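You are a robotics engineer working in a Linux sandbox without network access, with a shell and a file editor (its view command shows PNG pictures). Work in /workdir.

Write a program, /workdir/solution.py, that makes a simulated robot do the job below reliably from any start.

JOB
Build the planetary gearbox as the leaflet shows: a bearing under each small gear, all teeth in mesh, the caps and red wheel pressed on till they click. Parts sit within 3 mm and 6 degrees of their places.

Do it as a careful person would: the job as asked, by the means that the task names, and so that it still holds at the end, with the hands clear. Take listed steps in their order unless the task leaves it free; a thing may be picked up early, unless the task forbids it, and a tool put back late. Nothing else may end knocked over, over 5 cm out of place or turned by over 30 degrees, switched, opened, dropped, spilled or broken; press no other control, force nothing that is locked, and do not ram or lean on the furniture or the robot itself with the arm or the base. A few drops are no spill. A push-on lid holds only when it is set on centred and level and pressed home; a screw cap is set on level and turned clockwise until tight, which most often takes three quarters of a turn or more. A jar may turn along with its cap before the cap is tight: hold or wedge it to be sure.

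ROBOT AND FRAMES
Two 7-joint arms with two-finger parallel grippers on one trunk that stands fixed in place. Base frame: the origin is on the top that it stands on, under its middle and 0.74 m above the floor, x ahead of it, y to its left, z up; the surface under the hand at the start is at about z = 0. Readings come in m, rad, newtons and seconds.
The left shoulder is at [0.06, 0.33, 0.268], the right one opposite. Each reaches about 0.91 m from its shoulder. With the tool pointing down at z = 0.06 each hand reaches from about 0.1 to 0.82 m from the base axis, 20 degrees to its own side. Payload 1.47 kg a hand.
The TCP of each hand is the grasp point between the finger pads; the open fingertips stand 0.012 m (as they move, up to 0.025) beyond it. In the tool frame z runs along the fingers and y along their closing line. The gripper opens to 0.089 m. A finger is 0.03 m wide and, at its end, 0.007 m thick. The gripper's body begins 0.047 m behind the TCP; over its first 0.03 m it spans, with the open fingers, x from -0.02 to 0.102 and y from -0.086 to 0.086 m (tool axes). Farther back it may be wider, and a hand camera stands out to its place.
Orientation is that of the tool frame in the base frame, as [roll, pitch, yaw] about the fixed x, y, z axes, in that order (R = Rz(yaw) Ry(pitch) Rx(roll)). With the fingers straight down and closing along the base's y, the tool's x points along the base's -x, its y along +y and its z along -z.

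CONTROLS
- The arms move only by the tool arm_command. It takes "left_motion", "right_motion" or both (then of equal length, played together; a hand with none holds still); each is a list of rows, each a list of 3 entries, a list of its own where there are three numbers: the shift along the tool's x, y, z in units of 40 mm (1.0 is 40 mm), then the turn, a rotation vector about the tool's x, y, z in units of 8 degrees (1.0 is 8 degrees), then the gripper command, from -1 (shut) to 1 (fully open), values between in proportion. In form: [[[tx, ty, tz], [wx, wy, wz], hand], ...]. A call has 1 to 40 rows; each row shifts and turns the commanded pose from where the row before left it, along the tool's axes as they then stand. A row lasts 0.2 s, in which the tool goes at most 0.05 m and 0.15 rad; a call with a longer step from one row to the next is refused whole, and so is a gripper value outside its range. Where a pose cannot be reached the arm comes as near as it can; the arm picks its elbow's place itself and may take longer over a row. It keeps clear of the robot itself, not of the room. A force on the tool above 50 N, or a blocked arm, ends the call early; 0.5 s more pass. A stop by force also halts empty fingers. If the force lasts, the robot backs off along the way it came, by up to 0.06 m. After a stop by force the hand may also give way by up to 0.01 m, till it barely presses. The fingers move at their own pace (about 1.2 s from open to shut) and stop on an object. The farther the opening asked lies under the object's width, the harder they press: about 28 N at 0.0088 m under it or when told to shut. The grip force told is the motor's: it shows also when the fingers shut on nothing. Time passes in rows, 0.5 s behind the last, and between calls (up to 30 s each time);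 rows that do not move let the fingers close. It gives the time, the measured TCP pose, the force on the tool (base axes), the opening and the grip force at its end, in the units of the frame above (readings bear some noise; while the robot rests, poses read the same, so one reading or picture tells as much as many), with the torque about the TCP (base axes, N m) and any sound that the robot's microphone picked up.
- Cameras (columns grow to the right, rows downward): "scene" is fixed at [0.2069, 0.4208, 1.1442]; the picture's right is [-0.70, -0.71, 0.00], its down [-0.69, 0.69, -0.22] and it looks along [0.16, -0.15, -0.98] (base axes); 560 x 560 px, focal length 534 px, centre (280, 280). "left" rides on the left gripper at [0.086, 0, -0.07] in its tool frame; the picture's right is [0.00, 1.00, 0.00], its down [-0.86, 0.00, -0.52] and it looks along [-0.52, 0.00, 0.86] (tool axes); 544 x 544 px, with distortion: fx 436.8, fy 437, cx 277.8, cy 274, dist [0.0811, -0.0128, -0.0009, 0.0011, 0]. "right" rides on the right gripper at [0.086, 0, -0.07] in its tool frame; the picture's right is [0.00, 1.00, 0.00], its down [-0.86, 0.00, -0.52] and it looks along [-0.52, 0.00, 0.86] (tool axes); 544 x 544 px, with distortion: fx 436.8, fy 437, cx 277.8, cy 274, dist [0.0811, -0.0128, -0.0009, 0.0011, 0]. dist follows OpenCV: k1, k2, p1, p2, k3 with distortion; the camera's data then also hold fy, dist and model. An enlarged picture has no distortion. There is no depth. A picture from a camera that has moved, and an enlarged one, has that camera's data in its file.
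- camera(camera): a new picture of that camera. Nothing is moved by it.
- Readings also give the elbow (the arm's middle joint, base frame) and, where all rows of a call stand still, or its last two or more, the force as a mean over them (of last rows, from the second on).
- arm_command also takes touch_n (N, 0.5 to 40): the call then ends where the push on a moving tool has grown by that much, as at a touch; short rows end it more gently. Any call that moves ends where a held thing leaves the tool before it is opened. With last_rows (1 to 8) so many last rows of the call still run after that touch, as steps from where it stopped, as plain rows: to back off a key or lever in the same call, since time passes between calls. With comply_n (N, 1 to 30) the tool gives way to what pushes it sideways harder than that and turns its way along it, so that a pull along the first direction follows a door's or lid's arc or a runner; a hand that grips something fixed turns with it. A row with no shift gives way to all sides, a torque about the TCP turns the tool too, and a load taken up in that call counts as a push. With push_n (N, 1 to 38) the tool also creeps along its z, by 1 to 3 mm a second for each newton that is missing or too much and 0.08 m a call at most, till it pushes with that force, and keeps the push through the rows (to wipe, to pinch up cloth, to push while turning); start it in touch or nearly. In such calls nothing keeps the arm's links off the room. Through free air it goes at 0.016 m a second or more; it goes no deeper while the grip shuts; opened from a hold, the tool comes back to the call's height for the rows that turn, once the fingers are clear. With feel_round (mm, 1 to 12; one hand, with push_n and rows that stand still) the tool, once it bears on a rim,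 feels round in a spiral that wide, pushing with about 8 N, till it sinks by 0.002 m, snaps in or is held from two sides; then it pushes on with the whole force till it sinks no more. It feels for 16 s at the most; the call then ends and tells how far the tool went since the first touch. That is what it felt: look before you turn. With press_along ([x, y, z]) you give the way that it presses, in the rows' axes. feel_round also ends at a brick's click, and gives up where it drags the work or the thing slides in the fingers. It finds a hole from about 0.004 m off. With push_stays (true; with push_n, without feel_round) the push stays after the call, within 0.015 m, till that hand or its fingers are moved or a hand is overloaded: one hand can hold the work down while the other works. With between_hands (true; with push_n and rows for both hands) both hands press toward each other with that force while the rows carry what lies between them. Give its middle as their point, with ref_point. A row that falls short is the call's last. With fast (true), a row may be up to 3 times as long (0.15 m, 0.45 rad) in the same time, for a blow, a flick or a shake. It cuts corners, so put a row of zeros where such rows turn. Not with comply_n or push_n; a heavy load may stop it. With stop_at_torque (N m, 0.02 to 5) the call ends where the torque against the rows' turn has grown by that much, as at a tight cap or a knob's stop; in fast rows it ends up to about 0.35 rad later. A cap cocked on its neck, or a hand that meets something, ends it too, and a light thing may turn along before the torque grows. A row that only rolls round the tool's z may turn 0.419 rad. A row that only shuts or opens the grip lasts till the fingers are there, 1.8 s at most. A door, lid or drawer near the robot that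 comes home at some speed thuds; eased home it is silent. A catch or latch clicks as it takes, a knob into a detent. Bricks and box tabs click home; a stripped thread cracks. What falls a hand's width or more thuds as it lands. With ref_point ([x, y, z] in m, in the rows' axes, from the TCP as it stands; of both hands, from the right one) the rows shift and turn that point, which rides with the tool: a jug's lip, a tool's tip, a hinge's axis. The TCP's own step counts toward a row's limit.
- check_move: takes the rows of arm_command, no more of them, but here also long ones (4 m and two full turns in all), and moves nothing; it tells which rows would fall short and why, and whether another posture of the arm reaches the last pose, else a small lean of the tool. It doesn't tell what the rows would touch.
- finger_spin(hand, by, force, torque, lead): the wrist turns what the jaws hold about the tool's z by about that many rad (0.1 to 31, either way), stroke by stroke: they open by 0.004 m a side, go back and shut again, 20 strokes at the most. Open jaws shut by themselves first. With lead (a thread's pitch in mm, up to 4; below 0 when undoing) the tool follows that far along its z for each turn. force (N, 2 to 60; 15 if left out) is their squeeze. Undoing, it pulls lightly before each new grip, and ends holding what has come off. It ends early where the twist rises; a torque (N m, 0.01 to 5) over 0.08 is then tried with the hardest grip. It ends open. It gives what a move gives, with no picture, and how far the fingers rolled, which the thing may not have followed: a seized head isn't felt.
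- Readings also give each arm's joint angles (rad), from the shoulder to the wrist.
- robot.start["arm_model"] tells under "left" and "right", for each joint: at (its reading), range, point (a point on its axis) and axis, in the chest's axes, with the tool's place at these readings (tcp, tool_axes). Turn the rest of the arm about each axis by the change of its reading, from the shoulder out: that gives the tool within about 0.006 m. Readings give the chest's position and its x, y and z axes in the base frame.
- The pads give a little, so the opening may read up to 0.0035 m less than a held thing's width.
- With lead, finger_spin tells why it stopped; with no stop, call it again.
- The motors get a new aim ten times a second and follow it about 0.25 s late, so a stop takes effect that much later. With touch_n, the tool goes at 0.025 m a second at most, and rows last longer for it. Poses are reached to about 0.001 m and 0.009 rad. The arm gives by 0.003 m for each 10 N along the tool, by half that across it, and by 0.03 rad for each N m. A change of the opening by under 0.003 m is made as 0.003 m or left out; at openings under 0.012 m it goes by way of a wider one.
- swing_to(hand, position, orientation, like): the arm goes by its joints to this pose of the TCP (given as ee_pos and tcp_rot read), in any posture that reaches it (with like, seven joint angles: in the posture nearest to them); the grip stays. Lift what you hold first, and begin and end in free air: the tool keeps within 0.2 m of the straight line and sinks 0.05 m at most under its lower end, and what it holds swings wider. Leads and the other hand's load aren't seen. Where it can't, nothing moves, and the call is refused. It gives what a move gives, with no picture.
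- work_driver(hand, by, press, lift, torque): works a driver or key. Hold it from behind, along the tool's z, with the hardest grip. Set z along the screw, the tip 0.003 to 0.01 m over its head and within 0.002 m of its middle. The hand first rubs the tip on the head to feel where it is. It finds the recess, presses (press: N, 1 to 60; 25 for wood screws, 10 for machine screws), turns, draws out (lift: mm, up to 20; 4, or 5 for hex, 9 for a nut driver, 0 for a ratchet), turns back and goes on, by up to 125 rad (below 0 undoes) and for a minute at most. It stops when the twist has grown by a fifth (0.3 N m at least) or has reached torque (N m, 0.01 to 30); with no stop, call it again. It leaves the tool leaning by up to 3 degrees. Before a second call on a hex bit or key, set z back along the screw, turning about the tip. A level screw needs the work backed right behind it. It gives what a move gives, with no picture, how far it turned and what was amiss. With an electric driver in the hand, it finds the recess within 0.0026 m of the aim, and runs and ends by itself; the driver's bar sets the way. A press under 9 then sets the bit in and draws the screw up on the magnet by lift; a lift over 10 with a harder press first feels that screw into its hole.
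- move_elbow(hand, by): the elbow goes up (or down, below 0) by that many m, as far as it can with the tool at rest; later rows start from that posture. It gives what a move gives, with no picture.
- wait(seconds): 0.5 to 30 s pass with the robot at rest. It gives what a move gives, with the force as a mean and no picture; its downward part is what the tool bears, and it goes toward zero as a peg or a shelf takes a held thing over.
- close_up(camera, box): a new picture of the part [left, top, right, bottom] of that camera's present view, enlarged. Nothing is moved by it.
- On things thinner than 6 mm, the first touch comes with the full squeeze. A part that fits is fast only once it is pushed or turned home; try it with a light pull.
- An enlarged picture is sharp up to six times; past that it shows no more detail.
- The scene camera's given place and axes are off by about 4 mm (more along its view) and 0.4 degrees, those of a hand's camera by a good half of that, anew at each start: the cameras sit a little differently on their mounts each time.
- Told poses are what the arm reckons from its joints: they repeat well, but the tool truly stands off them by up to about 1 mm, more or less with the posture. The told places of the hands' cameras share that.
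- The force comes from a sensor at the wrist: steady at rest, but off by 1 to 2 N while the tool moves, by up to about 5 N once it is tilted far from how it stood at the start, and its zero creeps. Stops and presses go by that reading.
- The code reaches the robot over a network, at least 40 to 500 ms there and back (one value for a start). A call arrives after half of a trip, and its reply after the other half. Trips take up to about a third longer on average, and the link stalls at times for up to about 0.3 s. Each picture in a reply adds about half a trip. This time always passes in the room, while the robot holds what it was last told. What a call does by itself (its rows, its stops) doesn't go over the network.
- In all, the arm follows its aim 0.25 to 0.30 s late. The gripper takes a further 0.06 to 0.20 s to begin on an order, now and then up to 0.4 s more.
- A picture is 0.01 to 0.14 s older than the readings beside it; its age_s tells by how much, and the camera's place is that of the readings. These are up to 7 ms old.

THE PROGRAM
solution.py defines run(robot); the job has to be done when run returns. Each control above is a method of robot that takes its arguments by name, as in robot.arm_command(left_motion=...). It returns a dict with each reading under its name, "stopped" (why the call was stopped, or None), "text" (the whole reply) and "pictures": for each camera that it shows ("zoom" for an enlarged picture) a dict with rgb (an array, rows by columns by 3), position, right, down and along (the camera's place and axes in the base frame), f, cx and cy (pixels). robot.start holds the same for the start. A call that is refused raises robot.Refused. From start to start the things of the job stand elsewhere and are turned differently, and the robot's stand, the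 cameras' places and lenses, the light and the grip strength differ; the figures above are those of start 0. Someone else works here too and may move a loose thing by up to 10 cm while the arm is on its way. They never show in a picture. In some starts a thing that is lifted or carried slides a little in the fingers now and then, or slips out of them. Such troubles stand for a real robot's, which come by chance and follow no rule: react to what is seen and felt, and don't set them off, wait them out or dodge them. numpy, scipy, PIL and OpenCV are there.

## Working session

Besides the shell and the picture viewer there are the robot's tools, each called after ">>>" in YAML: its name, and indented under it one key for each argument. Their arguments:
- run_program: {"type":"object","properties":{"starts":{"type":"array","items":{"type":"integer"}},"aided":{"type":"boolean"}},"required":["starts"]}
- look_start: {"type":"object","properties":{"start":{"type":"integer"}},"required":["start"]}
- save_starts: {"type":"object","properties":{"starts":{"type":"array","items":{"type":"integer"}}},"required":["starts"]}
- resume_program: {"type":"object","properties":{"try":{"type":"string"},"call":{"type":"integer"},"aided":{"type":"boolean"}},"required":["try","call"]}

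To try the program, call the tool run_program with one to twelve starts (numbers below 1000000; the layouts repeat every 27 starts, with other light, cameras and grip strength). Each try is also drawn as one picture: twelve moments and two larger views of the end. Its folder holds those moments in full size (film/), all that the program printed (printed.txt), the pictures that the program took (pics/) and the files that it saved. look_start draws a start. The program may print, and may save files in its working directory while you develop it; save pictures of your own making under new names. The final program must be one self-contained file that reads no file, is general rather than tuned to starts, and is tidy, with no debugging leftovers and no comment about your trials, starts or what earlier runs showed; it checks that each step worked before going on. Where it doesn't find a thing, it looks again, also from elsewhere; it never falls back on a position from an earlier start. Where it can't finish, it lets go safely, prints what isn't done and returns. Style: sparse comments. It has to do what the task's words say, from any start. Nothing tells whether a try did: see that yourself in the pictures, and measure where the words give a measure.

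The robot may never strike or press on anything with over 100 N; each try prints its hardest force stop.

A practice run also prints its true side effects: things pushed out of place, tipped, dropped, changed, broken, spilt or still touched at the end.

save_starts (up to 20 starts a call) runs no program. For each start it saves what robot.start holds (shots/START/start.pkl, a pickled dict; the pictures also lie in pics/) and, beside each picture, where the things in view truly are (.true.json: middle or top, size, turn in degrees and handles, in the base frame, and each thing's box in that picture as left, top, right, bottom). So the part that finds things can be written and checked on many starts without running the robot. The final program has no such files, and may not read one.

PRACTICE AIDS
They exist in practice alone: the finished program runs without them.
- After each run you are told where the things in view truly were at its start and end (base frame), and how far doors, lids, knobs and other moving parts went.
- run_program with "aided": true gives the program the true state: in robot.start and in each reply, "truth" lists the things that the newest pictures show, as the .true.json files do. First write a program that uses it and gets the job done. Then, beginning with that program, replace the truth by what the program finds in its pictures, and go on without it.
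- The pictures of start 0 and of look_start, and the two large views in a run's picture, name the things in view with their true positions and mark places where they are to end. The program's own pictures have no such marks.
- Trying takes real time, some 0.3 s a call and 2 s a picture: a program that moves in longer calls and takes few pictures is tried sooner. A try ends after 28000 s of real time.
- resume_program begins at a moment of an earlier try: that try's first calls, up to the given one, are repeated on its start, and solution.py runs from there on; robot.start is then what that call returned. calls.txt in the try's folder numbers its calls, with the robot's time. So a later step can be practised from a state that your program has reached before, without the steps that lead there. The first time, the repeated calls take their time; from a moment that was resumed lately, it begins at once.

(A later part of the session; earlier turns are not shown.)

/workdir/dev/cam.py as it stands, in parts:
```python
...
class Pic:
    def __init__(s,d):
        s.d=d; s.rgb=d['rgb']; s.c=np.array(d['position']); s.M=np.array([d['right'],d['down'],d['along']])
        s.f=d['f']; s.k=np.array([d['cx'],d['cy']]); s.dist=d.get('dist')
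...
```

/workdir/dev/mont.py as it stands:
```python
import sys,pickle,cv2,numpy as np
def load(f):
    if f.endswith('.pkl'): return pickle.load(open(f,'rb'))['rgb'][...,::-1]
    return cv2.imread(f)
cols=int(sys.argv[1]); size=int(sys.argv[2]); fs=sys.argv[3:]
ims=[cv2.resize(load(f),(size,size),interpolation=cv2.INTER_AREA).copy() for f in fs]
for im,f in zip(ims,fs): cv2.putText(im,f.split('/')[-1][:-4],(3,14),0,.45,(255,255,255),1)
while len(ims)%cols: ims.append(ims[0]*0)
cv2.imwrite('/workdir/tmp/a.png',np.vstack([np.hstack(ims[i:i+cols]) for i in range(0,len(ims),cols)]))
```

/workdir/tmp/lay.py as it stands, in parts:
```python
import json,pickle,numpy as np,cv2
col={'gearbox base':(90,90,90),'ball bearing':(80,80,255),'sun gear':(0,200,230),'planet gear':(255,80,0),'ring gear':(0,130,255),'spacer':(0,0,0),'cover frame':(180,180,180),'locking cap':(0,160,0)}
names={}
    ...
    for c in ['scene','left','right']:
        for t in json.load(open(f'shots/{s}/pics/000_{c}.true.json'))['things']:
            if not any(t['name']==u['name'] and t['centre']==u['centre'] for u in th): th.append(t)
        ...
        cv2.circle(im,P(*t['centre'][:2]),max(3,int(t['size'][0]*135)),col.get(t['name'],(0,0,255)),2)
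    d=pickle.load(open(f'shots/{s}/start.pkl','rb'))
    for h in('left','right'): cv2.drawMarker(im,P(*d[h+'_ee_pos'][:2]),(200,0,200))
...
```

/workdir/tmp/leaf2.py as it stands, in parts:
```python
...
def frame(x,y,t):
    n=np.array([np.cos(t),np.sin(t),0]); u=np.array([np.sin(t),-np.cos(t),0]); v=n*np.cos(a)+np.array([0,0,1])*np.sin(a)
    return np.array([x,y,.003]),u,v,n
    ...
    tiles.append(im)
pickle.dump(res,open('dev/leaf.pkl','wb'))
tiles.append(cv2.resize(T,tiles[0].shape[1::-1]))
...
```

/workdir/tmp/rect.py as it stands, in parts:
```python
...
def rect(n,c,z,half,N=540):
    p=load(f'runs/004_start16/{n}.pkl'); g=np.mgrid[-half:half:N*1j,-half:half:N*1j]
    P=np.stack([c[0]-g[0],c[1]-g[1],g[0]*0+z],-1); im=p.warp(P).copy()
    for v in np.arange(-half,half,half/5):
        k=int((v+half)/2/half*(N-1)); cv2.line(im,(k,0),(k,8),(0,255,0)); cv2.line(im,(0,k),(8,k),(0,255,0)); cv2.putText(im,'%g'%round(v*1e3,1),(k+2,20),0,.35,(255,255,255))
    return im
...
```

```bash
cd /workdir
cat > dev/p1_geometry.py <<'E'
"""Builds the planetary gearbox: bearings, sun, planets, ring, spacers, cover, caps, drive wheel."""
import itertools
from dataclasses import dataclass

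import cv2
import numpy as np
from scipy.optimize import least_squares
from scipy.spatial.transform import Rotation

MM = 1e-3
DEG = np.pi / 180
UP = np.array([0., 0., 1.])
HANDS = ('left', 'right')


class Trouble(Exception):
    """A step went wrong in a way that another attempt may mend."""


# ---------------------------------------------------------------- poses

def pose(at=(0, 0, 0), turn=(0, 0, 0)):
    T = np.eye(4)
    T[:3, :3] = Rotation.from_rotvec(turn).as_matrix()
    T[:3, 3] = at
    return T


def flat(x, y, z=0., yaw=0.):
    return pose((x, y, z), (0, 0, yaw))


def inverse(T):
    U = np.eye(4)
    U[:3, :3] = T[:3, :3].T
    U[:3, 3] = -T[:3, 3] @ T[:3, :3]
    return U


def apply(T, points):
    return np.asarray(points) @ T[:3, :3].T + T[:3, 3]


def shifted(T, by):
    return pose(by) @ T


def raised(T, by):
    return shifted(T, by * UP)


def turned(T, turn, about=None):
    about = T[:3, 3] if about is None else about
    return pose(about, turn) @ shifted(T, -np.asarray(about))


def turn_of(R):
    return Rotation.from_matrix(R[..., :3, :3]).as_rotvec()


def yaw_of(T):
    return np.arctan2(T[1, 0], T[0, 0])


def lean_of(T):
    return np.arccos(np.clip(T[2, 2], -1, 1))


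def wrap(angle, period=2 * np.pi):
    return (angle + period / 2) % period - period / 2


def norm(v):
    return np.linalg.norm(v, axis=-1)


def unit(v):
    return v / np.maximum(norm(v), 1e-12)[..., None]


def heading(angle):
    angle = np.asarray(angle, float)
    return np.stack([np.cos(angle), np.sin(angle), 0 * angle], -1)


def apart(a, b):
    return norm(np.asarray(a)[..., :2] - np.asarray(b)[..., :2])


def grid(*axes):
    return np.stack(np.meshgrid(*axes, indexing='ij'), -1).reshape(-1, len(axes))


def span(half, step):
    n = int(round(half / step))
    return np.arange(-n, n + 1) * step
E
cat > dev/p2_parts.py <<'E'


# ---------------------------------------------------------------- the parts

PLATE, PIN_TOP, POST_TOP = 12 * MM, 26 * MM, 60 * MM
PIN_ANGLES = np.array([90, 210, 330]) * DEG
PINS = np.vstack([np.zeros(3), 36 * MM * heading(PIN_ANGLES)])
POSTS = 60 * MM * np.array([[1, 1, 0], [-1, 1, 0], [-1, -1, 0], [1, -1, 0]])
GEAR_PITCH, RING_PITCH = 30 * DEG, 10 * DEG


def rim(r, z, at=(0, 0, 0), count=48):
    """Edge points of a circle (mm), each with its tangent."""
    a = (np.arange(count) + .5) * 2 * np.pi / count
    return np.hstack([(r * heading(a) + z * UP) * MM + at, heading(a + np.pi / 2)])


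def stroke(a, b, count):
    a, b = np.array(a) * MM, np.array(b) * MM
    s = (np.arange(count)[:, None] + .5) / count
    return np.hstack([a + s * (b - a), np.tile(unit(b - a), (count, 1))])


def around(edges, times):
    """The edges and their mirror images, repeated round the axis."""
    edges = np.vstack([edges, edges * [1, -1, 1, 1, -1, 1]])
    turns = [flat(0, 0, 0, 2 * np.pi * i / times)[:3, :3] for i in range(times)]
    return np.vstack([(edges.reshape(-1, 3) @ R.T).reshape(-1, 6) for R in turns])


def chain(corners, z, count):
    return np.vstack([stroke((*a, z), (*b, z), count) for a, b in zip(corners, corners[1:])])


def drum(r, low, high, at=(0, 0, 0), bore=0.):
    return [at[0], at[1], r * MM, low * MM, high * MM, bore * MM]


@dataclass
class Shape:
    """Edges to fit, drums that hide them, and the drums whose sides show as lines."""
    edges: np.ndarray
    drums: np.ndarray
    sides: np.ndarray

    @property
    def radius(self):
        return (norm(self.drums[:, :2]) + self.drums[:, 2]).max()

    @property
    def height(self):
        return self.drums[:, 4].max()


def shape(edges, drums, sides=()):
    drums = np.array(drums)
    return Shape(np.vstack(edges), drums, drums[list(sides)])
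E
cat > dev/p4_views.py <<'E'


# ---------------------------------------------------------------- pictures

class View:
    """A picture with its camera; mount corrects the told place of a hand camera."""

    def __init__(self, picture, mount=np.eye(4)):
        told = pose(picture['position'])
        told[:3, :3] = Rotation.from_matrix(np.transpose([picture[k] for k in ('right', 'down', 'along')])).as_matrix()
        self.told, self.frame = told, told @ mount
        self.rgb = np.ascontiguousarray(picture['rgb'])
        self.f = picture['f']
        self.centre = np.array([picture['cx'], picture['cy']]) - .5
        self.bend = picture['dist'][:2] if picture.get('dist') is not None else (0, 0)
        self.size = np.array(self.rgb.shape[1::-1])

    @property
    def eye(self):
        return self.frame[:3, 3]

    def stretch(self, u):
        r2 = np.minimum((u * u).sum(-1, keepdims=True), 2)
        return 1 + r2 * (self.bend[0] + r2 * self.bend[1])

    def project(self, points):
        q = (np.asarray(points) - self.eye) @ self.frame[:3, :3]
        u = q[..., :2] / np.maximum(q[..., 2:], 1e-3)
        return np.clip(u * self.stretch(u) * self.f + self.centre, -2e4, 2e4)

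    def drop(self, pixels, z=0.):
        """Where the pixels' rays meet the level z."""
        u = v = (np.asarray(pixels, float) - self.centre) / self.f
        for _ in range(5):
            v = u / self.stretch(v)
        ray = np.concatenate([v, np.ones_like(v[..., :1])], -1) @ self.frame[:3, :3].T
        return self.eye + ray * (z - self.eye[2]) / np.minimum(ray[..., 2:], -1e-3)

    def inside(self, pixels, margin=0):
        return np.all((pixels >= margin) & (pixels <= self.size - 1 - margin), -1)

    def scale(self, point):
        """Pixels per metre at a point."""
        return self.f / max((point - self.eye) @ self.frame[:3, 2], .02)

    def lookup(self, image, pixels):
        i = np.clip(np.rint(pixels).astype(int), 0, self.size - 1)
        return image[i[..., 1], i[..., 0]]

    def tones(self, blur):
        return cv2.GaussianBlur(np.sqrt(self.rgb.astype(np.float32) + 4), (0, 0), blur)


def behind_drums(points, eye, drums, slack=.25 * MM):
    """Which points the drums hide from the eye (all in the drums' frame)."""
    ray = unit(eye - points)[:, None]
    start = points[:, None, :2] - drums[:, :2]
    rise = np.where(abs(ray[..., 2]) < 1e-6, 1e-6, ray[..., 2])
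    ends = np.stack([(drums[:, 3] + slack - points[:, 2:]) / rise, (drums[:, 4] - slack - points[:, 2:]) / rise])
    near, far = np.maximum(ends.min(0), 0), np.minimum(ends.max(0), norm(eye - points)[:, None])
    way = ray[..., :2]
    closest = np.clip(-(start * way).sum(-1) / np.maximum((way * way).sum(-1), 1e-9), near, far)
    least = norm(start + closest[..., None] * way)
    most = np.maximum(norm(start + near[..., None] * way), norm(start + far[..., None] * way))
    return ((far > near) & (least < drums[:, 2] - slack) & (most > drums[:, 5] + slack)).any(1)


def behind_boxes(points, eye, boxes):
    way = (eye - points)[:, None]
    way = np.where(abs(way) < 1e-9, 1e-9, way)
    ends = np.stack([(boxes[:, 0] - points[:, None]) / way, (boxes[:, 1] - points[:, None]) / way])
    return (np.maximum(ends.min(0).max(-1), 0) < np.minimum(ends.max(0).min(-1), 1)).any(1)


def hidden(points, eye, screens):
    """screens: pairs of a pose and the drums or boxes that stand there."""
    out = np.zeros(len(points), bool)
    for T, solids in screens:
        test = behind_drums if solids.ndim == 2 else behind_boxes
        out |= test(apply(inverse(T), points), apply(inverse(T), eye), solids)
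    return out


def visible_edges(view, form, T, screens):
    eye = apply(inverse(T), view.eye)
    edges = [form.edges]
    for x, y, r, low, high, _ in form.sides:
        away = apart(eye, (x, y))
        if away > 1.5 * r:
            for sign in (-1, 1):
                foot = (x, y, 0) + r * heading(np.arctan2(eye[1] - y, eye[0] - x) + sign * np.arccos(r / away))
                count = int(np.clip((high - low) / (1.5 * MM), 3, 20))
                edges.append(stroke((foot + low * UP) / MM, (foot + high * UP) / MM, count))
    edges = np.vstack(edges)
    points = apply(T, edges[:, :3])
    seen = view.inside(view.project(points), 4) & ~hidden(points, view.eye, [(T, form.drums), *screens])
    return edges[seen]


def edge_pixels(view, edges, T):
    """Where the edges fall in the picture, and their normals there."""
    at = view.project(apply(T, edges[:, :3]))
    along = unit(view.project(apply(T, edges[:, :3] + 1e-4 * edges[:, 3:])) - at)
    return at, along[:, ::-1] * [-1, 1]


class Fit:
    """Lays a shape's edges on those of a picture.

    spread: how far the pose may be off, as shifts along and turns about the columns of axes.
    """

    def __init__(self, view, form, guess, spread, screens=(), axes=np.eye(3), pivot=None):
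        self.view, self.form, self.guess, self.screens, self.axes = view, form, guess, screens, axes
        self.spread = np.array(spread, float)
        self.pivot = apply(guess, form.height / 2 * UP) if pivot is None else pivot
        self.scale = view.scale(self.pivot)
        self.tones = view.tones(.8)
        self.noise = max(np.median(norm(np.diff(self.tones, axis=1))), .012)

    def pose(self, change):
        return shifted(turned(self.guess, self.axes @ change[3:], self.pivot), self.axes @ change[:3])

    def slopes(self, edges, change):
        at, normal = edge_pixels(self.view, edges, self.pose(change))
        moved = [self.view.project(apply(self.pose(change + d), edges[:, :3])) for d in 1e-5 * np.eye(6)]
        return at, normal, (np.stack(moved, -1) - at[..., None]) / 1e-5

    def search(self, shifts, turns, step, keep):
        """The best few of a grid of shifts and turns."""
        blur = max(.5 * step * self.scale, 1.)
        tones = self.view.tones(blur)
        gx, gy = (cv2.Sobel(tones, cv2.CV_32F, *d) * blur / 8 for d in ((1, 0), (0, 1)))
        tensor = np.stack([(gx * gx).sum(-1), 2 * (gx * gy).sum(-1), (gy * gy).sum(-1)], -1)
        found = []
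        for turn in turns:
            change = np.r_[0, 0, 0, turn]
            edges = visible_edges(self.view, self.form, self.pose(change), self.screens)
            if len(edges) < 12:
                continue
            at, n, slope = self.slopes(edges[np.random.default_rng(0).permutation(len(edges))[:260]], change)
            t = self.view.lookup(tensor, at + np.einsum('pij,sj->spi', slope[..., :3], shifts))
            across = (t * np.c_[n[:, 0] ** 2, n[:, 0] * n[:, 1], n[:, 1] ** 2]).sum(-1)
            total = t[..., 0] + t[..., 2]
            score = ((2 * across - total).clip(0) / (total + 1e-9) * np.sqrt(total) / (np.sqrt(total) + .25)).mean(1)
            found += [(score[i], np.r_[shifts[i], turn]) for i in np.argsort(-score)[:30]]
        best = []
        for _, change in sorted(found, key=lambda f: -f[0]):
            reach = np.r_[1, 1, 1, [self.form.radius] * 3]
            if len(best) < keep and all(norm((change - other) * reach) > 1.9 * step for other in best):
                best.append(change)
        return best

    def nearest_edges(self, at, normal, width):
        """For each point the offset of the likeliest edge along its normal, and a weight."""
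        offsets = span(max(2.5 * width, 4), .5)
        where = (at[:, None] + offsets[:, None] * normal[:, None]).astype(np.float32)
        profile = cv2.remap(self.tones, where[..., 0], where[..., 1], cv2.INTER_CUBIC, borderMode=cv2.BORDER_REPLICATE)
        g = norm(profile[:, 2:] - profile[:, :-2])
        before, mid, after = g[:, :-2], g[:, 1:-1], g[:, 2:]
        place = offsets[2:-2] + .25 * (after - before) / np.maximum(2 * mid - before - after, 1e-6)
        worth = np.where((mid >= before) & (mid > after), mid ** 2 / (mid ** 2 + (3.5 * self.noise) ** 2), 0)
        worth = worth * np.exp(-.5 * (place / width) ** 2)
        rows, best = np.arange(len(at)), worth.argmax(1)
        return np.clip(place[rows, best], -3 * width, 3 * width), worth[rows, best]

    def refine(self, change, width):
        """The nearest good pose, with the share of its edges that the picture bears out."""
        for i, w in enumerate(np.r_[np.geomspace(max(width * self.scale, 1.3), 1.3, 9), 1.3, 1.3, 1.3]):
            if i % 4 == 0:
                edges = visible_edges(self.view, self.form, self.pose(change), self.screens)
                if len(edges) < 12:
                    return 0., change
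            at, normal, slope = self.slopes(edges, change)
            offset, weight = self.nearest_edges(at, normal, w)
            J = np.einsum('pij,pi->pj', slope, normal)
            trust = weight * min(1., 60 / len(edges)) / (.6 * w) ** 2
            stiffness = np.diag(self.spread ** -2.)
            change = change + np.linalg.solve((J.T * trust) @ J + stiffness, (J.T * trust) @ offset - stiffness @ change)
        return weight.mean(), change

    def solve(self, reach=(0, 0, 0), turns=((0, 0, 0),), step=.6 * MM, keep=3):
        starts = self.search(grid(*(span(r, step) for r in reach)), turns, step, keep)
        tries = [self.refine(change, .5 * step) for change in starts]
        quality, change = max(tries, key=lambda t: t[0], default=(0., np.zeros(6)))
        return self.pose(change), quality


def yaws(half, step):
    return span(half, step)[:, None] * UP
E
cat > dev/dims.py <<'E'
import sys,pickle,json
exec(open('dev/p1_geometry.py').read()+open('dev/p2_parts.py').read()+open('dev/p4_views.py').read())
np.set_printoptions(suppress=True,precision=2,linewidth=170)
def gear(d): return around(chain([(13.9,d['ta']),(15.3,d['tb']),(16.8,d['tc']),(18.2,d['td']),(19.4,d['te'])],d['zt'],2),12)
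def M(kind,d):
    if kind=='base':
        e=[around(stroke((d['h'],0,d['zp']),(d['h'],62,d['zp']),14),4)]
        for p in PINS/36*d['R']: e+=[rim(d['pt'],d['pz'],p,20),rim(d['pr'],d['pc'],p,20),rim(d['sr'],d['sz'],p,20)]
        for p in POSTS: e+=[rim(d['qt'],d['qz'],p,20),rim(d['qr'],d['qc'],p,20)]
        return shape(e,[drum(d['pr'],13,d['pc'],p) for p in PINS/36*d['R']]+[drum(d['qr'],12,d['qc'],p) for p in POSTS],range(8))
    if kind=='bearing': return shape([rim(11,d['zc']),rim(d['a'],7),rim(d['b'],7),rim(d['c'],7),rim(d['d'],7),rim(d['e'],d['ze']),rim(11,d['z0'])],[drum(11,.3,d['zc'],bore=4)],[0])
    if kind=='planet': return shape([gear(d),rim(d['a'],25),rim(d['b'],d['zb']),rim(d['b'],d['zt']),rim(d['c'],25),rim(d['d'],d['zd'])],[drum(d['b'],d['zt'],d['zb'],bore=5)],[0])
    if kind=='sun': return shape([gear(d),rim(d['a'],d['za']),rim(d['b'],d['zb']),rim(d['b'],d['zt']),rim(d['c'],50),rim(d['d'],d['zd']),rim(d['d'],d['za'])],[drum(d['b'],d['zt'],d['zb']),drum(d['d'],d['za'],d['zd'])],[0,1])
    if kind=='ring': return shape([rim(d['r'],d['z'],count=120),rim(d['r'],0,count=120),around(np.vstack([stroke((d['ri'],d['wi'],d['z']),(d['ro'],d['wo'],d['z']),3),stroke((d['ro']+.0,3.9,d['z']),(d['ro']-.07,4.7,d['z']),1)]),36)],[drum(d['r'],0,d['z'],bore=58)])
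    if kind=='cover':
        e=[rim(d['a'],8,count=80),rim(d['b'],8,count=80),rim(d['c'],8),rim(d['d'],8)]
        for p in POSTS: e+=[rim(d['e'],8,p,24),rim(d['f'],8,p,24)]
        w=d['w']/2**.5
        e+=[around(stroke((32+w,32-w,8),(52+w,52-w,8),8),4)]
        return shape(e,[drum(41,0,8,bore=31)])
    if kind=='spacer': return shape([rim(d['r'],d['z']),rim(d['r'],0),rim(d['a'],d['z']),rim(d['b'],d['zb'])],[drum(d['r'],0,d['z'],bore=4.4)],[0])
    if kind=='cap': return shape([rim(d['r'],d['zr']),rim(d['r'],0),rim(d['a'],d['z'])],[drum(d['r'],0,d['zr']),drum(d['a'],d['zr'],d['z'])],[0])
    if kind=='wheel':
        a=np.arange(18*8+1)*np.pi/72; c=(d['r']+d['a']*np.cos(18*a))[:,None]*heading(a)[:,:2]
        return shape([chain(list(c),d['z'],1),chain(list(c),0,1)],[drum(d['r']-.2,0,d['z'])])
G=dict(ta=1.9,tb=2.2,tc=2.2,td=1.8,te=1.2,zt=16.)
D=dict(base=dict(h=75.,zp=12.,R=36.,pt=2.8,pz=26.,pr=3.8,pc=25.,sr=5.5,sz=13.,qt=3.,qz=60.,qr=4.,qc=59.),
 bearing=dict(zc=6.7,a=10.7,b=9.4,c=5.9,d=4.5,e=4.,ze=6.6,z0=.3),planet=dict(G,a=10.6,b=11.,zb=24.6,c=5.3,d=4.9,zd=24.6),
 sun=dict(G,a=9.,za=25.,b=10.,zb=24.,c=4.,d=5.,zd=49.),ring=dict(r=66.,z=16.,ri=53.,wi=1.,ro=57.5,wo=3.5),
 cover=dict(a=41.,b=31.,c=14.,d=6.5,e=10.,f=4.5,w=6.),spacer=dict(r=8.,z=29.,a=5.4,b=4.4,zb=28.),cap=dict(r=9.,zr=13.,a=7.5,z=16.),wheel=dict(r=15.5,a=.5,z=18.))
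R4='runs/004_start16/'
OBS=dict(base=((.307,.04,0,-90),'base0 base1 base2 pins0 pins1 pins2 pins3 post0',3),bearing=((.441,.334,.012,0),'bal0 bal1 bal2',0),planet=((.338,.233,0,-18),'pla0 pla1 pla2',15),
 sun=((.452,.443,0,-53),'sun0 sun1 sun2',15),ring=((.216,.205,0,-91),'rin0 rin1 rin2',5),cover=((.284,-.14,.01,-80),'cov0 cov1 cov2',2),spacer=((.422,-.313,0,0),'spa0 spa1',0),cap=((.44,-.156,0,0),'loc0 loc1',0),wheel=((.535,-.187,0,-31),'whe0 whe1',10))
def draw(v,form,T,screens=()):
    im=v.rgb.copy()
    for u in v.project(apply(T,visible_edges(v,form,T,screens)[:,:3])): im[int(round(u[1])),int(round(u[0]))]=(0,255,255); im[int(round(u[1])),int(round(u[0]))-1]=(0,0,0)
    return im[...,::-1]
if __name__=='__main__':
  for kind in sys.argv[1:]:
    (x,y,z,yaw),names,yr=OBS[kind]; d=dict(D[kind]); d0=dict(d); keys=list(d)
    vs=[View(pickle.load(open(R4+n+'.pkl','rb'))) for n in names.split()]
    fits=[Fit(v,M(kind,d),flat(x,y,z,yaw*DEG),[4*MM,4*MM,1.5*MM,.004,.004,.3 if yr else 1e-4]) for v in vs]
    for f in fits: f.guess=f.solve((4*MM,4*MM,0),yaws(yr*DEG,(2.5 if yr>9 else 1)*DEG))[0]; f.guess[2,3]=z
    ch=[f.refine(np.zeros(6),.5*MM)[1] for f in fits]
    for it,wmm in enumerate(np.geomspace(.6,.05,16)):
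        n=len(keys); N=n+6*len(fits); H=np.zeros((N,N)); b=np.zeros(N); form=M(kind,d); q=[]
        alt=[M(kind,{**d,k:d[k]+.001}) for k in keys]
        for i,f in enumerate(fits):
            T=f.pose(ch[i]); f.form=form; E=visible_edges(f.view,form,T,[]); w=max(1.3,wmm*MM*f.scale)
            at,nr,sl=f.slopes(E,ch[i]); off,wt=f.nearest_edges(at,nr,w); J=np.zeros((len(E),N)); J[:,n+6*i:n+6*i+6]=np.einsum('pij,pi->pj',sl,nr)
            for j,a in enumerate(alt):
                E2=visible_edges(f.view,a,T,[]); k=norm(E[:,None,:3]-E2[None,:,:3]).argmin(1); dd=((f.view.project(apply(T,E2[k,:3]))-at)*nr).sum(1)/.001; J[:,j]=np.where(abs(dd)<40,dd,0)
            H+=(J.T*wt)@J/w**2; b+=(J.T*wt)@off/w**2; s=slice(n+6*i,n+6*i+6); H[s,s]+=np.diag(f.spread**-2.); b[s]-=ch[i]/f.spread**2; q.append(wt.mean())
        H[:n,:n]+=np.eye(n)/1.; b[:n]-=np.array([d[k]-d0[k] for k in keys])
        st=np.linalg.solve(H,b)
        for j,k in enumerate(keys): d[k]+=st[j]
        ch=[c+st[n+6*i:n+6*i+6] for i,c in enumerate(ch)]
    print(kind,{k:round(float(v),2) for k,v in d.items()},'q',np.array(q))
    print('   ',*[np.r_[(f.pose(c)[:3,3]-[x,y,z])*1e3,yaw_of(f.pose(c))/DEG].round(1) for f,c in zip(fits,ch)])
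    for i,(f,c) in enumerate(zip(fits,ch)): cv2.imwrite(f'tmp/d_{kind}{i}.png',draw(f.view,M(kind,d),f.pose(c)))
E
python3 dev/dims.py base bearing planet sun ring cover spacer cap wheel; python3 dev/mont.py 3 544 tmp/d_base6.png tmp/d_bearing1.png tmp/d_planet0.png tmp/d_sun1.png tmp/d_cap1.png tmp/d_wheel0.png
```

```text
base {'h': 75.05, 'zp': 10.58, 'R': 35.99, 'pt': 2.81, 'pz': 26.56, 'pr': 3.8, 'pc': 25.04, 'sr': 5.39, 'sz': 13.57, 'qt': 3.01, 'qz': 59.86, 'qr': 3.99, 'qc': 58.42} q [0.89 0.89 0.88 0.88 0.87 0.89 0.89 0.89]
    [  0.1   1.   -0.5 -90. ] [  0.3   0.8  -0.3 -90. ] [  0.3   0.8  -0.2 -90. ] [  0.    1.   -0.5 -90. ] [  0.2   0.7  -0.3 -90. ] [  0.3   0.8  -0.1 -90. ] [  0.9   0.1   0.  -90.1] [  1.6  -0.4  -0.4 -89.8]
bearing {'zc': 6.6, 'a': 10.57, 'b': 9.29, 'c': 5.7, 'd': 4.36, 'e': 3.93, 'ze': 6.59, 'z0': 0.34} q [0.93 0.87 0.94]
    [ 0.1  1.7 -0.4 -0. ] [ 0.8  1.5 -0.  -0. ] [-0.9  1.4 -0.2 -0. ]
planet {'ta': 1.84, 'tb': 2.09, 'tc': 1.99, 'td': 1.5, 'te': 0.15, 'zt': 14.47, 'a': 10.78, 'b': 11.19, 'zb': 24.44, 'c': 5.3, 'd': 4.78, 'zd': 24.44} q [0.89 0.31 0.91]
    [ -2.4   1.    4.2 -17.5] [-1.9  1.4 -0.3 -9.1] [  0.    1.4   4.8 -17.4]
sun {'ta': 1.87, 'tb': 2.1, 'tc': 2.12, 'td': 1.68, 'te': 0.83, 'zt': 14.57, 'a': 8.76, 'za': 23.92, 'b': 10.31, 'zb': 23.35, 'c': 4.77, 'd': 4.85, 'zd': 47.68} q [0.53 0.67 0.77]
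    [ -1.    0.7   2.  -53.2] [ -1.1   0.7   0.5 -53.3] [ -0.6   0.7   0.9 -53.2]
ring {'r': 66.02, 'z': 15.76, 'ri': 52.87, 'wi': 1.23, 'ro': 57.22, 'wo': 3.64} q [0.98 0.98 0.99]
    [  0.3   0.8  -0.1 -91.1] [  1.3   0.7  -0.1 -91.1] [ -0.3   0.7  -0.1 -91. ]
cover {'a': 41.09, 'b': 30.86, 'c': 14.12, 'd': 6.62, 'e': 10.07, 'f': 4.43, 'w': 6.13} q [0.86 0.87 0.86]
    [  1.3  -1.7   1.6 -79.3] [  0.2  -1.4   1.5 -79.2] [  2.   -2.    1.2 -79.3]
spacer {'r': 8.02, 'z': 29.02, 'a': 5.42, 'b': 4.37, 'zb': 28.3} q [0.83 0.76]
    [ 2.4 -1.9 -0.2  0. ] [ 1.3 -1.5  0.5  0. ]
cap {'r': 9.02, 'zr': 12.34, 'a': 7.54, 'z': 15.16} q [0.77 0.7 ]
    [ 1.9 -2.1 -0.2  0. ] [ 1.1 -2.   0.2  0. ]
wheel {'r': 15.78, 'a': 0.43, 'z': 18.14} q [0.44 0.46]
    [  2.   -3.5  -0.6 -41.5] [  0.5  -3.4   1.2 -20.8]
```

View /workdir/tmp/a.png

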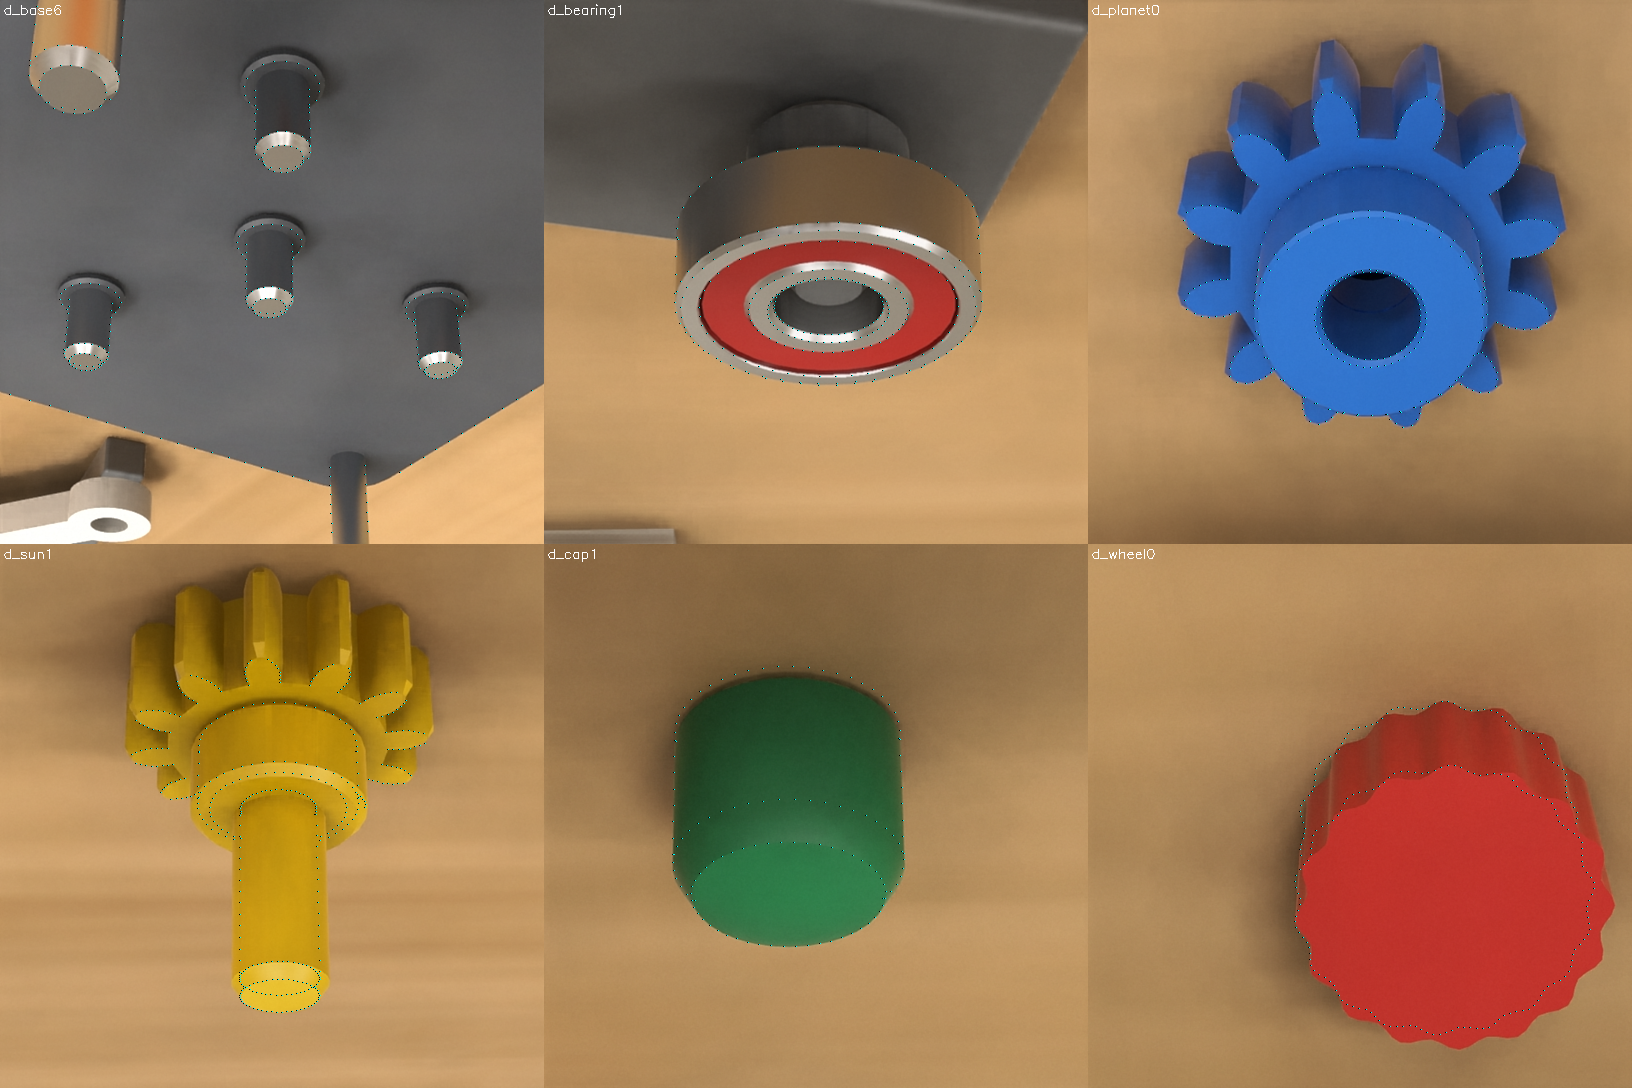

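```bash
cd /workdir; python3 - <<'E'
s=open('dev/dims.py').read()
s=s.replace("G=dict(ta=1.9,tb=2.2,tc=2.2,td=1.8,te=1.2,zt=16.)","G=dict(ta=1.9,tb=2.15,tc=2.1,td=1.7,te=1.2,zt=15.)")
s=s.replace("[(13.9,d['ta']),(15.3,d['tb']),(16.8,d['tc']),(18.2,d['td']),(19.4,d['te'])]","[(14.2,d['ta']),(15.6,d['tb']),(17,d['tc']),(18.3,d['td']),(19.2,d['te'])]")
s=s.replace("a=10.6,b=11.,zb=24.6,c=5.3,d=4.9,zd=24.6","a=11.1,b=11.5,zb=24.5,c=5.45,d=5.,zd=24.5")
s=s.replace("a=9.,za=25.,b=10.,zb=24.,c=4.,d=5.,zd=49.","a=10.,za=25.,b=11.,zb=24.,c=4.9,d=6.,zd=48.5")
s=s.replace("rim(d['r'],0),rim(d['a'],d['z'])],[drum(d['r'],0,d['zr'])","rim(d['r0'],d['z0']),rim(d['a'],d['z'])],[drum(d['r'],d['z0'],d['zr'])").replace("cap=dict(r=9.,zr=13.,a=7.5,z=16.)","cap=dict(r=9.,zr=13.,a=7.5,z=16.,r0=9.,z0=1.)")
s=s.replace("wheel=dict(r=15.5,a=.5,z=18.)","wheel=dict(r=16.5,a=.5,z=18.)").replace("(.535,-.187,0,-31)","(.536,-.189,0,-31)")
s=s.replace("[4*MM,4*MM,1.5*MM,.004","[4*MM,4*MM,.5*MM,.004")
s=s.replace("h=75.,zp=12.,R=36.,pt=2.8,pz=26.,pr=3.8,pc=25.,sr=5.5,sz=13.,qt=3.,qz=60.,qr=4.,qc=59.","h=75.,zp=10.,R=36.,pt=2.8,pz=26.5,pr=3.8,pc=25.,sr=5.5,sz=13.5,qt=3.,qz=60.,qr=4.,qc=58.5")
open('dev/dims.py','w').write(s)
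E
python3 dev/dims.py base planet sun cap wheel; python3 dev/mont.py 4 400 tmp/d_planet1.png tmp/d_sun1.png tmp/d_cap1.png tmp/d_wheel0.png
```

```text
base {'h': 75.06, 'zp': 10.3, 'R': 35.98, 'pt': 2.81, 'pz': 26.34, 'pr': 3.8, 'pc': 24.82, 'sr': 5.39, 'sz': 13.35, 'qt': 3.0, 'qz': 59.68, 'qr': 3.99, 'qc': 58.25} q [0.89 0.89 0.88 0.89 0.88 0.89 0.88 0.9 ]
    [  0.1   1.   -0.3 -90. ] [  0.3   0.8  -0.1 -90. ] [  0.3   0.8   0.  -90. ] [  0.    1.   -0.2 -90. ] [  0.2   0.8  -0.  -90. ] [  0.3   0.8   0.2 -90. ] [  0.9   0.1   0.3 -90.1] [  0.5   0.6   0.  -90.5]
planet {'ta': 1.89, 'tb': 2.11, 'tc': 2.09, 'td': 1.64, 'te': 1.18, 'zt': 14.02, 'a': 11.06, 'b': 11.49, 'zb': 24.55, 'c': 5.44, 'd': 4.9, 'zd': 24.49} q [0.91 0.89 0.94]
    [  0.    1.   -0.1 -17.5] [  0.5   1.3   0.1 -17.6] [ -0.4   1.4   0.3 -17.4]
sun {'ta': 1.89, 'tb': 2.13, 'tc': 2.11, 'td': 1.66, 'te': 1.22, 'zt': 14.16, 'a': 10.22, 'za': 25.08, 'b': 11.43, 'zb': 23.84, 'c': 4.79, 'd': 5.96, 'zd': 48.23} q [0.91 0.88 0.91]
    [ -0.    0.6  -0.1 -53.3] [  0.6   0.6  -0.2 -53.4] [ -0.7   0.7   0.4 -53.2]
cap {'r': 9.01, 'zr': 13.05, 'a': 7.51, 'z': 15.75, 'r0': 8.94, 'z0': 1.13} q [0.83 0.78]
    [ 1.6 -2.1  0.   0. ] [ 0.5 -2.  -0.   0. ]
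wheel {'r': 16.72, 'a': 0.29, 'z': 18.06} q [0.46 0.53]
    [  1.6  -0.7   0.3 -35.5] [  2.4  -0.6  -0.5 -40.5]
```

View /workdir/tmp/a.png

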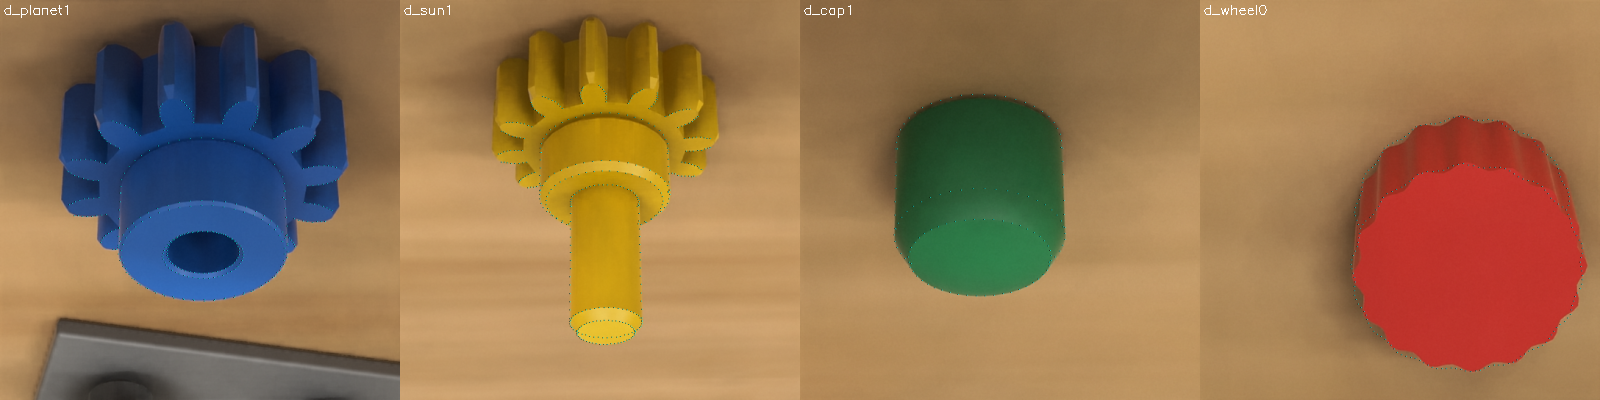

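```bash
cd /workdir; sed -i "s/a=np.arange(18\*8+1)\*np.pi\/72; c=(d\['r'\]+d\['a'\]\*np.cos(18\*a))/a=np.arange(16*8+1)*np.pi\/64; c=(d['r']+d['a']*np.cos(16*a))/" dev/dims.py; python3 dev/dims.py wheel
cat > tmp/col.py <<'E'
exec(open('dev/p1_geometry.py').read()+open('dev/p2_parts.py').read()+open('dev/p4_views.py').read())
import pickle,json
np.set_printoptions(suppress=True,precision=2,linewidth=170,floatmode='fixed')
leaf=pickle.load(open('dev/leaf.pkl','rb')); S={}
for s in range(27):
    d=pickle.load(open(f'shots/{s}/start.pkl','rb')); L=flat(*leaf[s][:2],0,leaf[s][2])
    for c in('scene','left','right'):
        v=View(d['pictures'][c]); lg=np.log(cv2.GaussianBlur(v.rgb.astype(np.float32),(0,0),.7)+6); F=np.stack([lg[...,0]-lg[...,1],lg[...,2]-lg[...,1],lg.max(-1)],-1)
        P=apply(L,grid(np.arange(-.45,0,.01),span(.6,.01),[0])); u=v.project(P); u=u[v.inside(u)]
        if len(u)<200: continue
        f=v.lookup(F,u); ok=(f[:,0]>.08)&(f[:,0]<.6)&(f[:,1]<-.25)&(f[:,1]>-.9)
        wood=np.median(f[ok],0); S.setdefault('woodabs',[]).append(wood); S.setdefault('wood',[]).extend(f[ok][::40]-wood)
        for t in json.load(open(f'shots/{s}/pics/000_{c}.true.json'))['things']:
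            if 'box' not in t or t['tilt']: continue
            T=flat(*t['centre'][:2],t['foot_top_z'][0],t['yaw']*DEG); n=t['name']
            if n=='ring gear': P=apply(T,rim(62,16,count=8)[:,:3])
            elif n=='cover frame': P=apply(T,rim(36,8,count=8)[:,:3])
            elif n=='gearbox base': P=apply(T,rim(58,10,count=8)[:,:3])
            else: P=np.array([t['centre']])
            u=v.project(P)
            if n=='ball bearing':
                b=t['box']; w=F[max(b[1],0):b[3],max(b[0],0):b[2]].reshape(-1,3)
                if len(w)>60: S.setdefault(n,[]).append(w[np.argsort(-(w[:,0]+w[:,1]))[len(w)//12]]-wood)
            elif v.inside(u).all(): S.setdefault(n,[]).append(np.median(v.lookup(F,u),0)-wood)
        if c!='scene': S.setdefault('finger',[]).append(F[480,30]-wood)
for n,a in S.items(): print(n.ljust(13),len(a),*np.percentile(a,[3,15,50,85,97],axis=0).T)
for n in ('whe0','whe1','loc0'):
    v=View(pickle.load(open(f'runs/004_start16/{n}.pkl','rb'))); lg=np.log(v.rgb.astype(np.float32)+6); F=np.stack([lg[...,0]-lg[...,1],lg[...,2]-lg[...,1],lg.max(-1)],-1); print(n,F[[330,380,220],350 if n!='loc0' else 250]-F[500,50])
E
python3 tmp/col.py
```

```text
wheel {'r': 16.56, 'a': 0.58, 'z': 18.11} q [0.94 0.96]
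    [  1.7  -0.3  -0.2 -19.1] [  1.4  -0.3   0.3 -19.2]
woodabs       80 [0.19 0.20 0.23 0.26 0.30] [-0.44 -0.41 -0.37 -0.33 -0.29] [4.98 5.08 5.22 5.32 5.42]
wood          3648 [-0.04 -0.01 -0.00  0.02  0.04] [-0.05 -0.03  0.00  0.03  0.08] [-0.38 -0.12  0.00  0.09  0.17]
gearbox base  29 [-0.25 -0.24 -0.23 -0.20 -0.12] [0.25 0.35 0.38 0.40 0.40] [-0.88 -0.78 -0.69 -0.59 -0.34]
ball bearing  213 [-0.10  0.15  0.32  0.57  0.70] [0.21 0.24 0.27 0.30 0.32] [-0.63 -0.33 -0.22 -0.13 -0.07]
sun gear      44 [-0.08 -0.01  0.04  0.09  0.13] [-2.11 -1.82 -1.39 -0.93 -0.02] [-0.33 -0.25 -0.05  0.12  0.19]
planet gear   115 [-1.21 -1.00 -0.90 -0.50 -0.14] [0.27 0.81 0.93 0.99 1.16] [-1.23 -0.66 -0.22  0.05  0.24]
ring gear     35 [-0.01  0.05  0.34  0.39  0.50] [-0.71 -0.56 -0.42 -0.02  0.09] [-0.35 -0.06  0.16  0.27  0.30]
spacer        139 [-0.18 -0.14 -0.04  0.02  0.11] [-0.09  0.00  0.14  0.27  0.33] [-2.42 -1.59 -1.26 -0.23 -0.01]
cover frame   19 [-0.20 -0.20 -0.19 -0.18 -0.15] [0.25 0.28 0.31 0.33 0.34] [-0.51 -0.20  0.14  0.22  0.26]
locking cap   54 [-1.07 -1.02 -0.70 -0.06 -0.01] [-0.25 -0.14 -0.03  0.01  0.16] [-1.01 -0.62 -0.33 -0.18  0.01]
finger        53 [-0.17 -0.15 -0.11 -0.06 -0.02] [0.12 0.16 0.21 0.27 0.29] [-1.50 -1.44 -1.36 -1.28 -1.21]
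whe0 [[ 1.03  0.28  0.07]
 [ 1.01  0.26  0.08]
 [ 0.84  0.09 -0.14]]
whe1 [[ 0.92  0.24 -0.14]
 [ 0.94  0.22  0.02]
 [ 1.02  0.07 -0.50]]
loc0 [[-1.13 -0.09 -0.37]
 [-1.15 -0.10 -0.43]
 [-1.09 -0.11 -0.43]]
```

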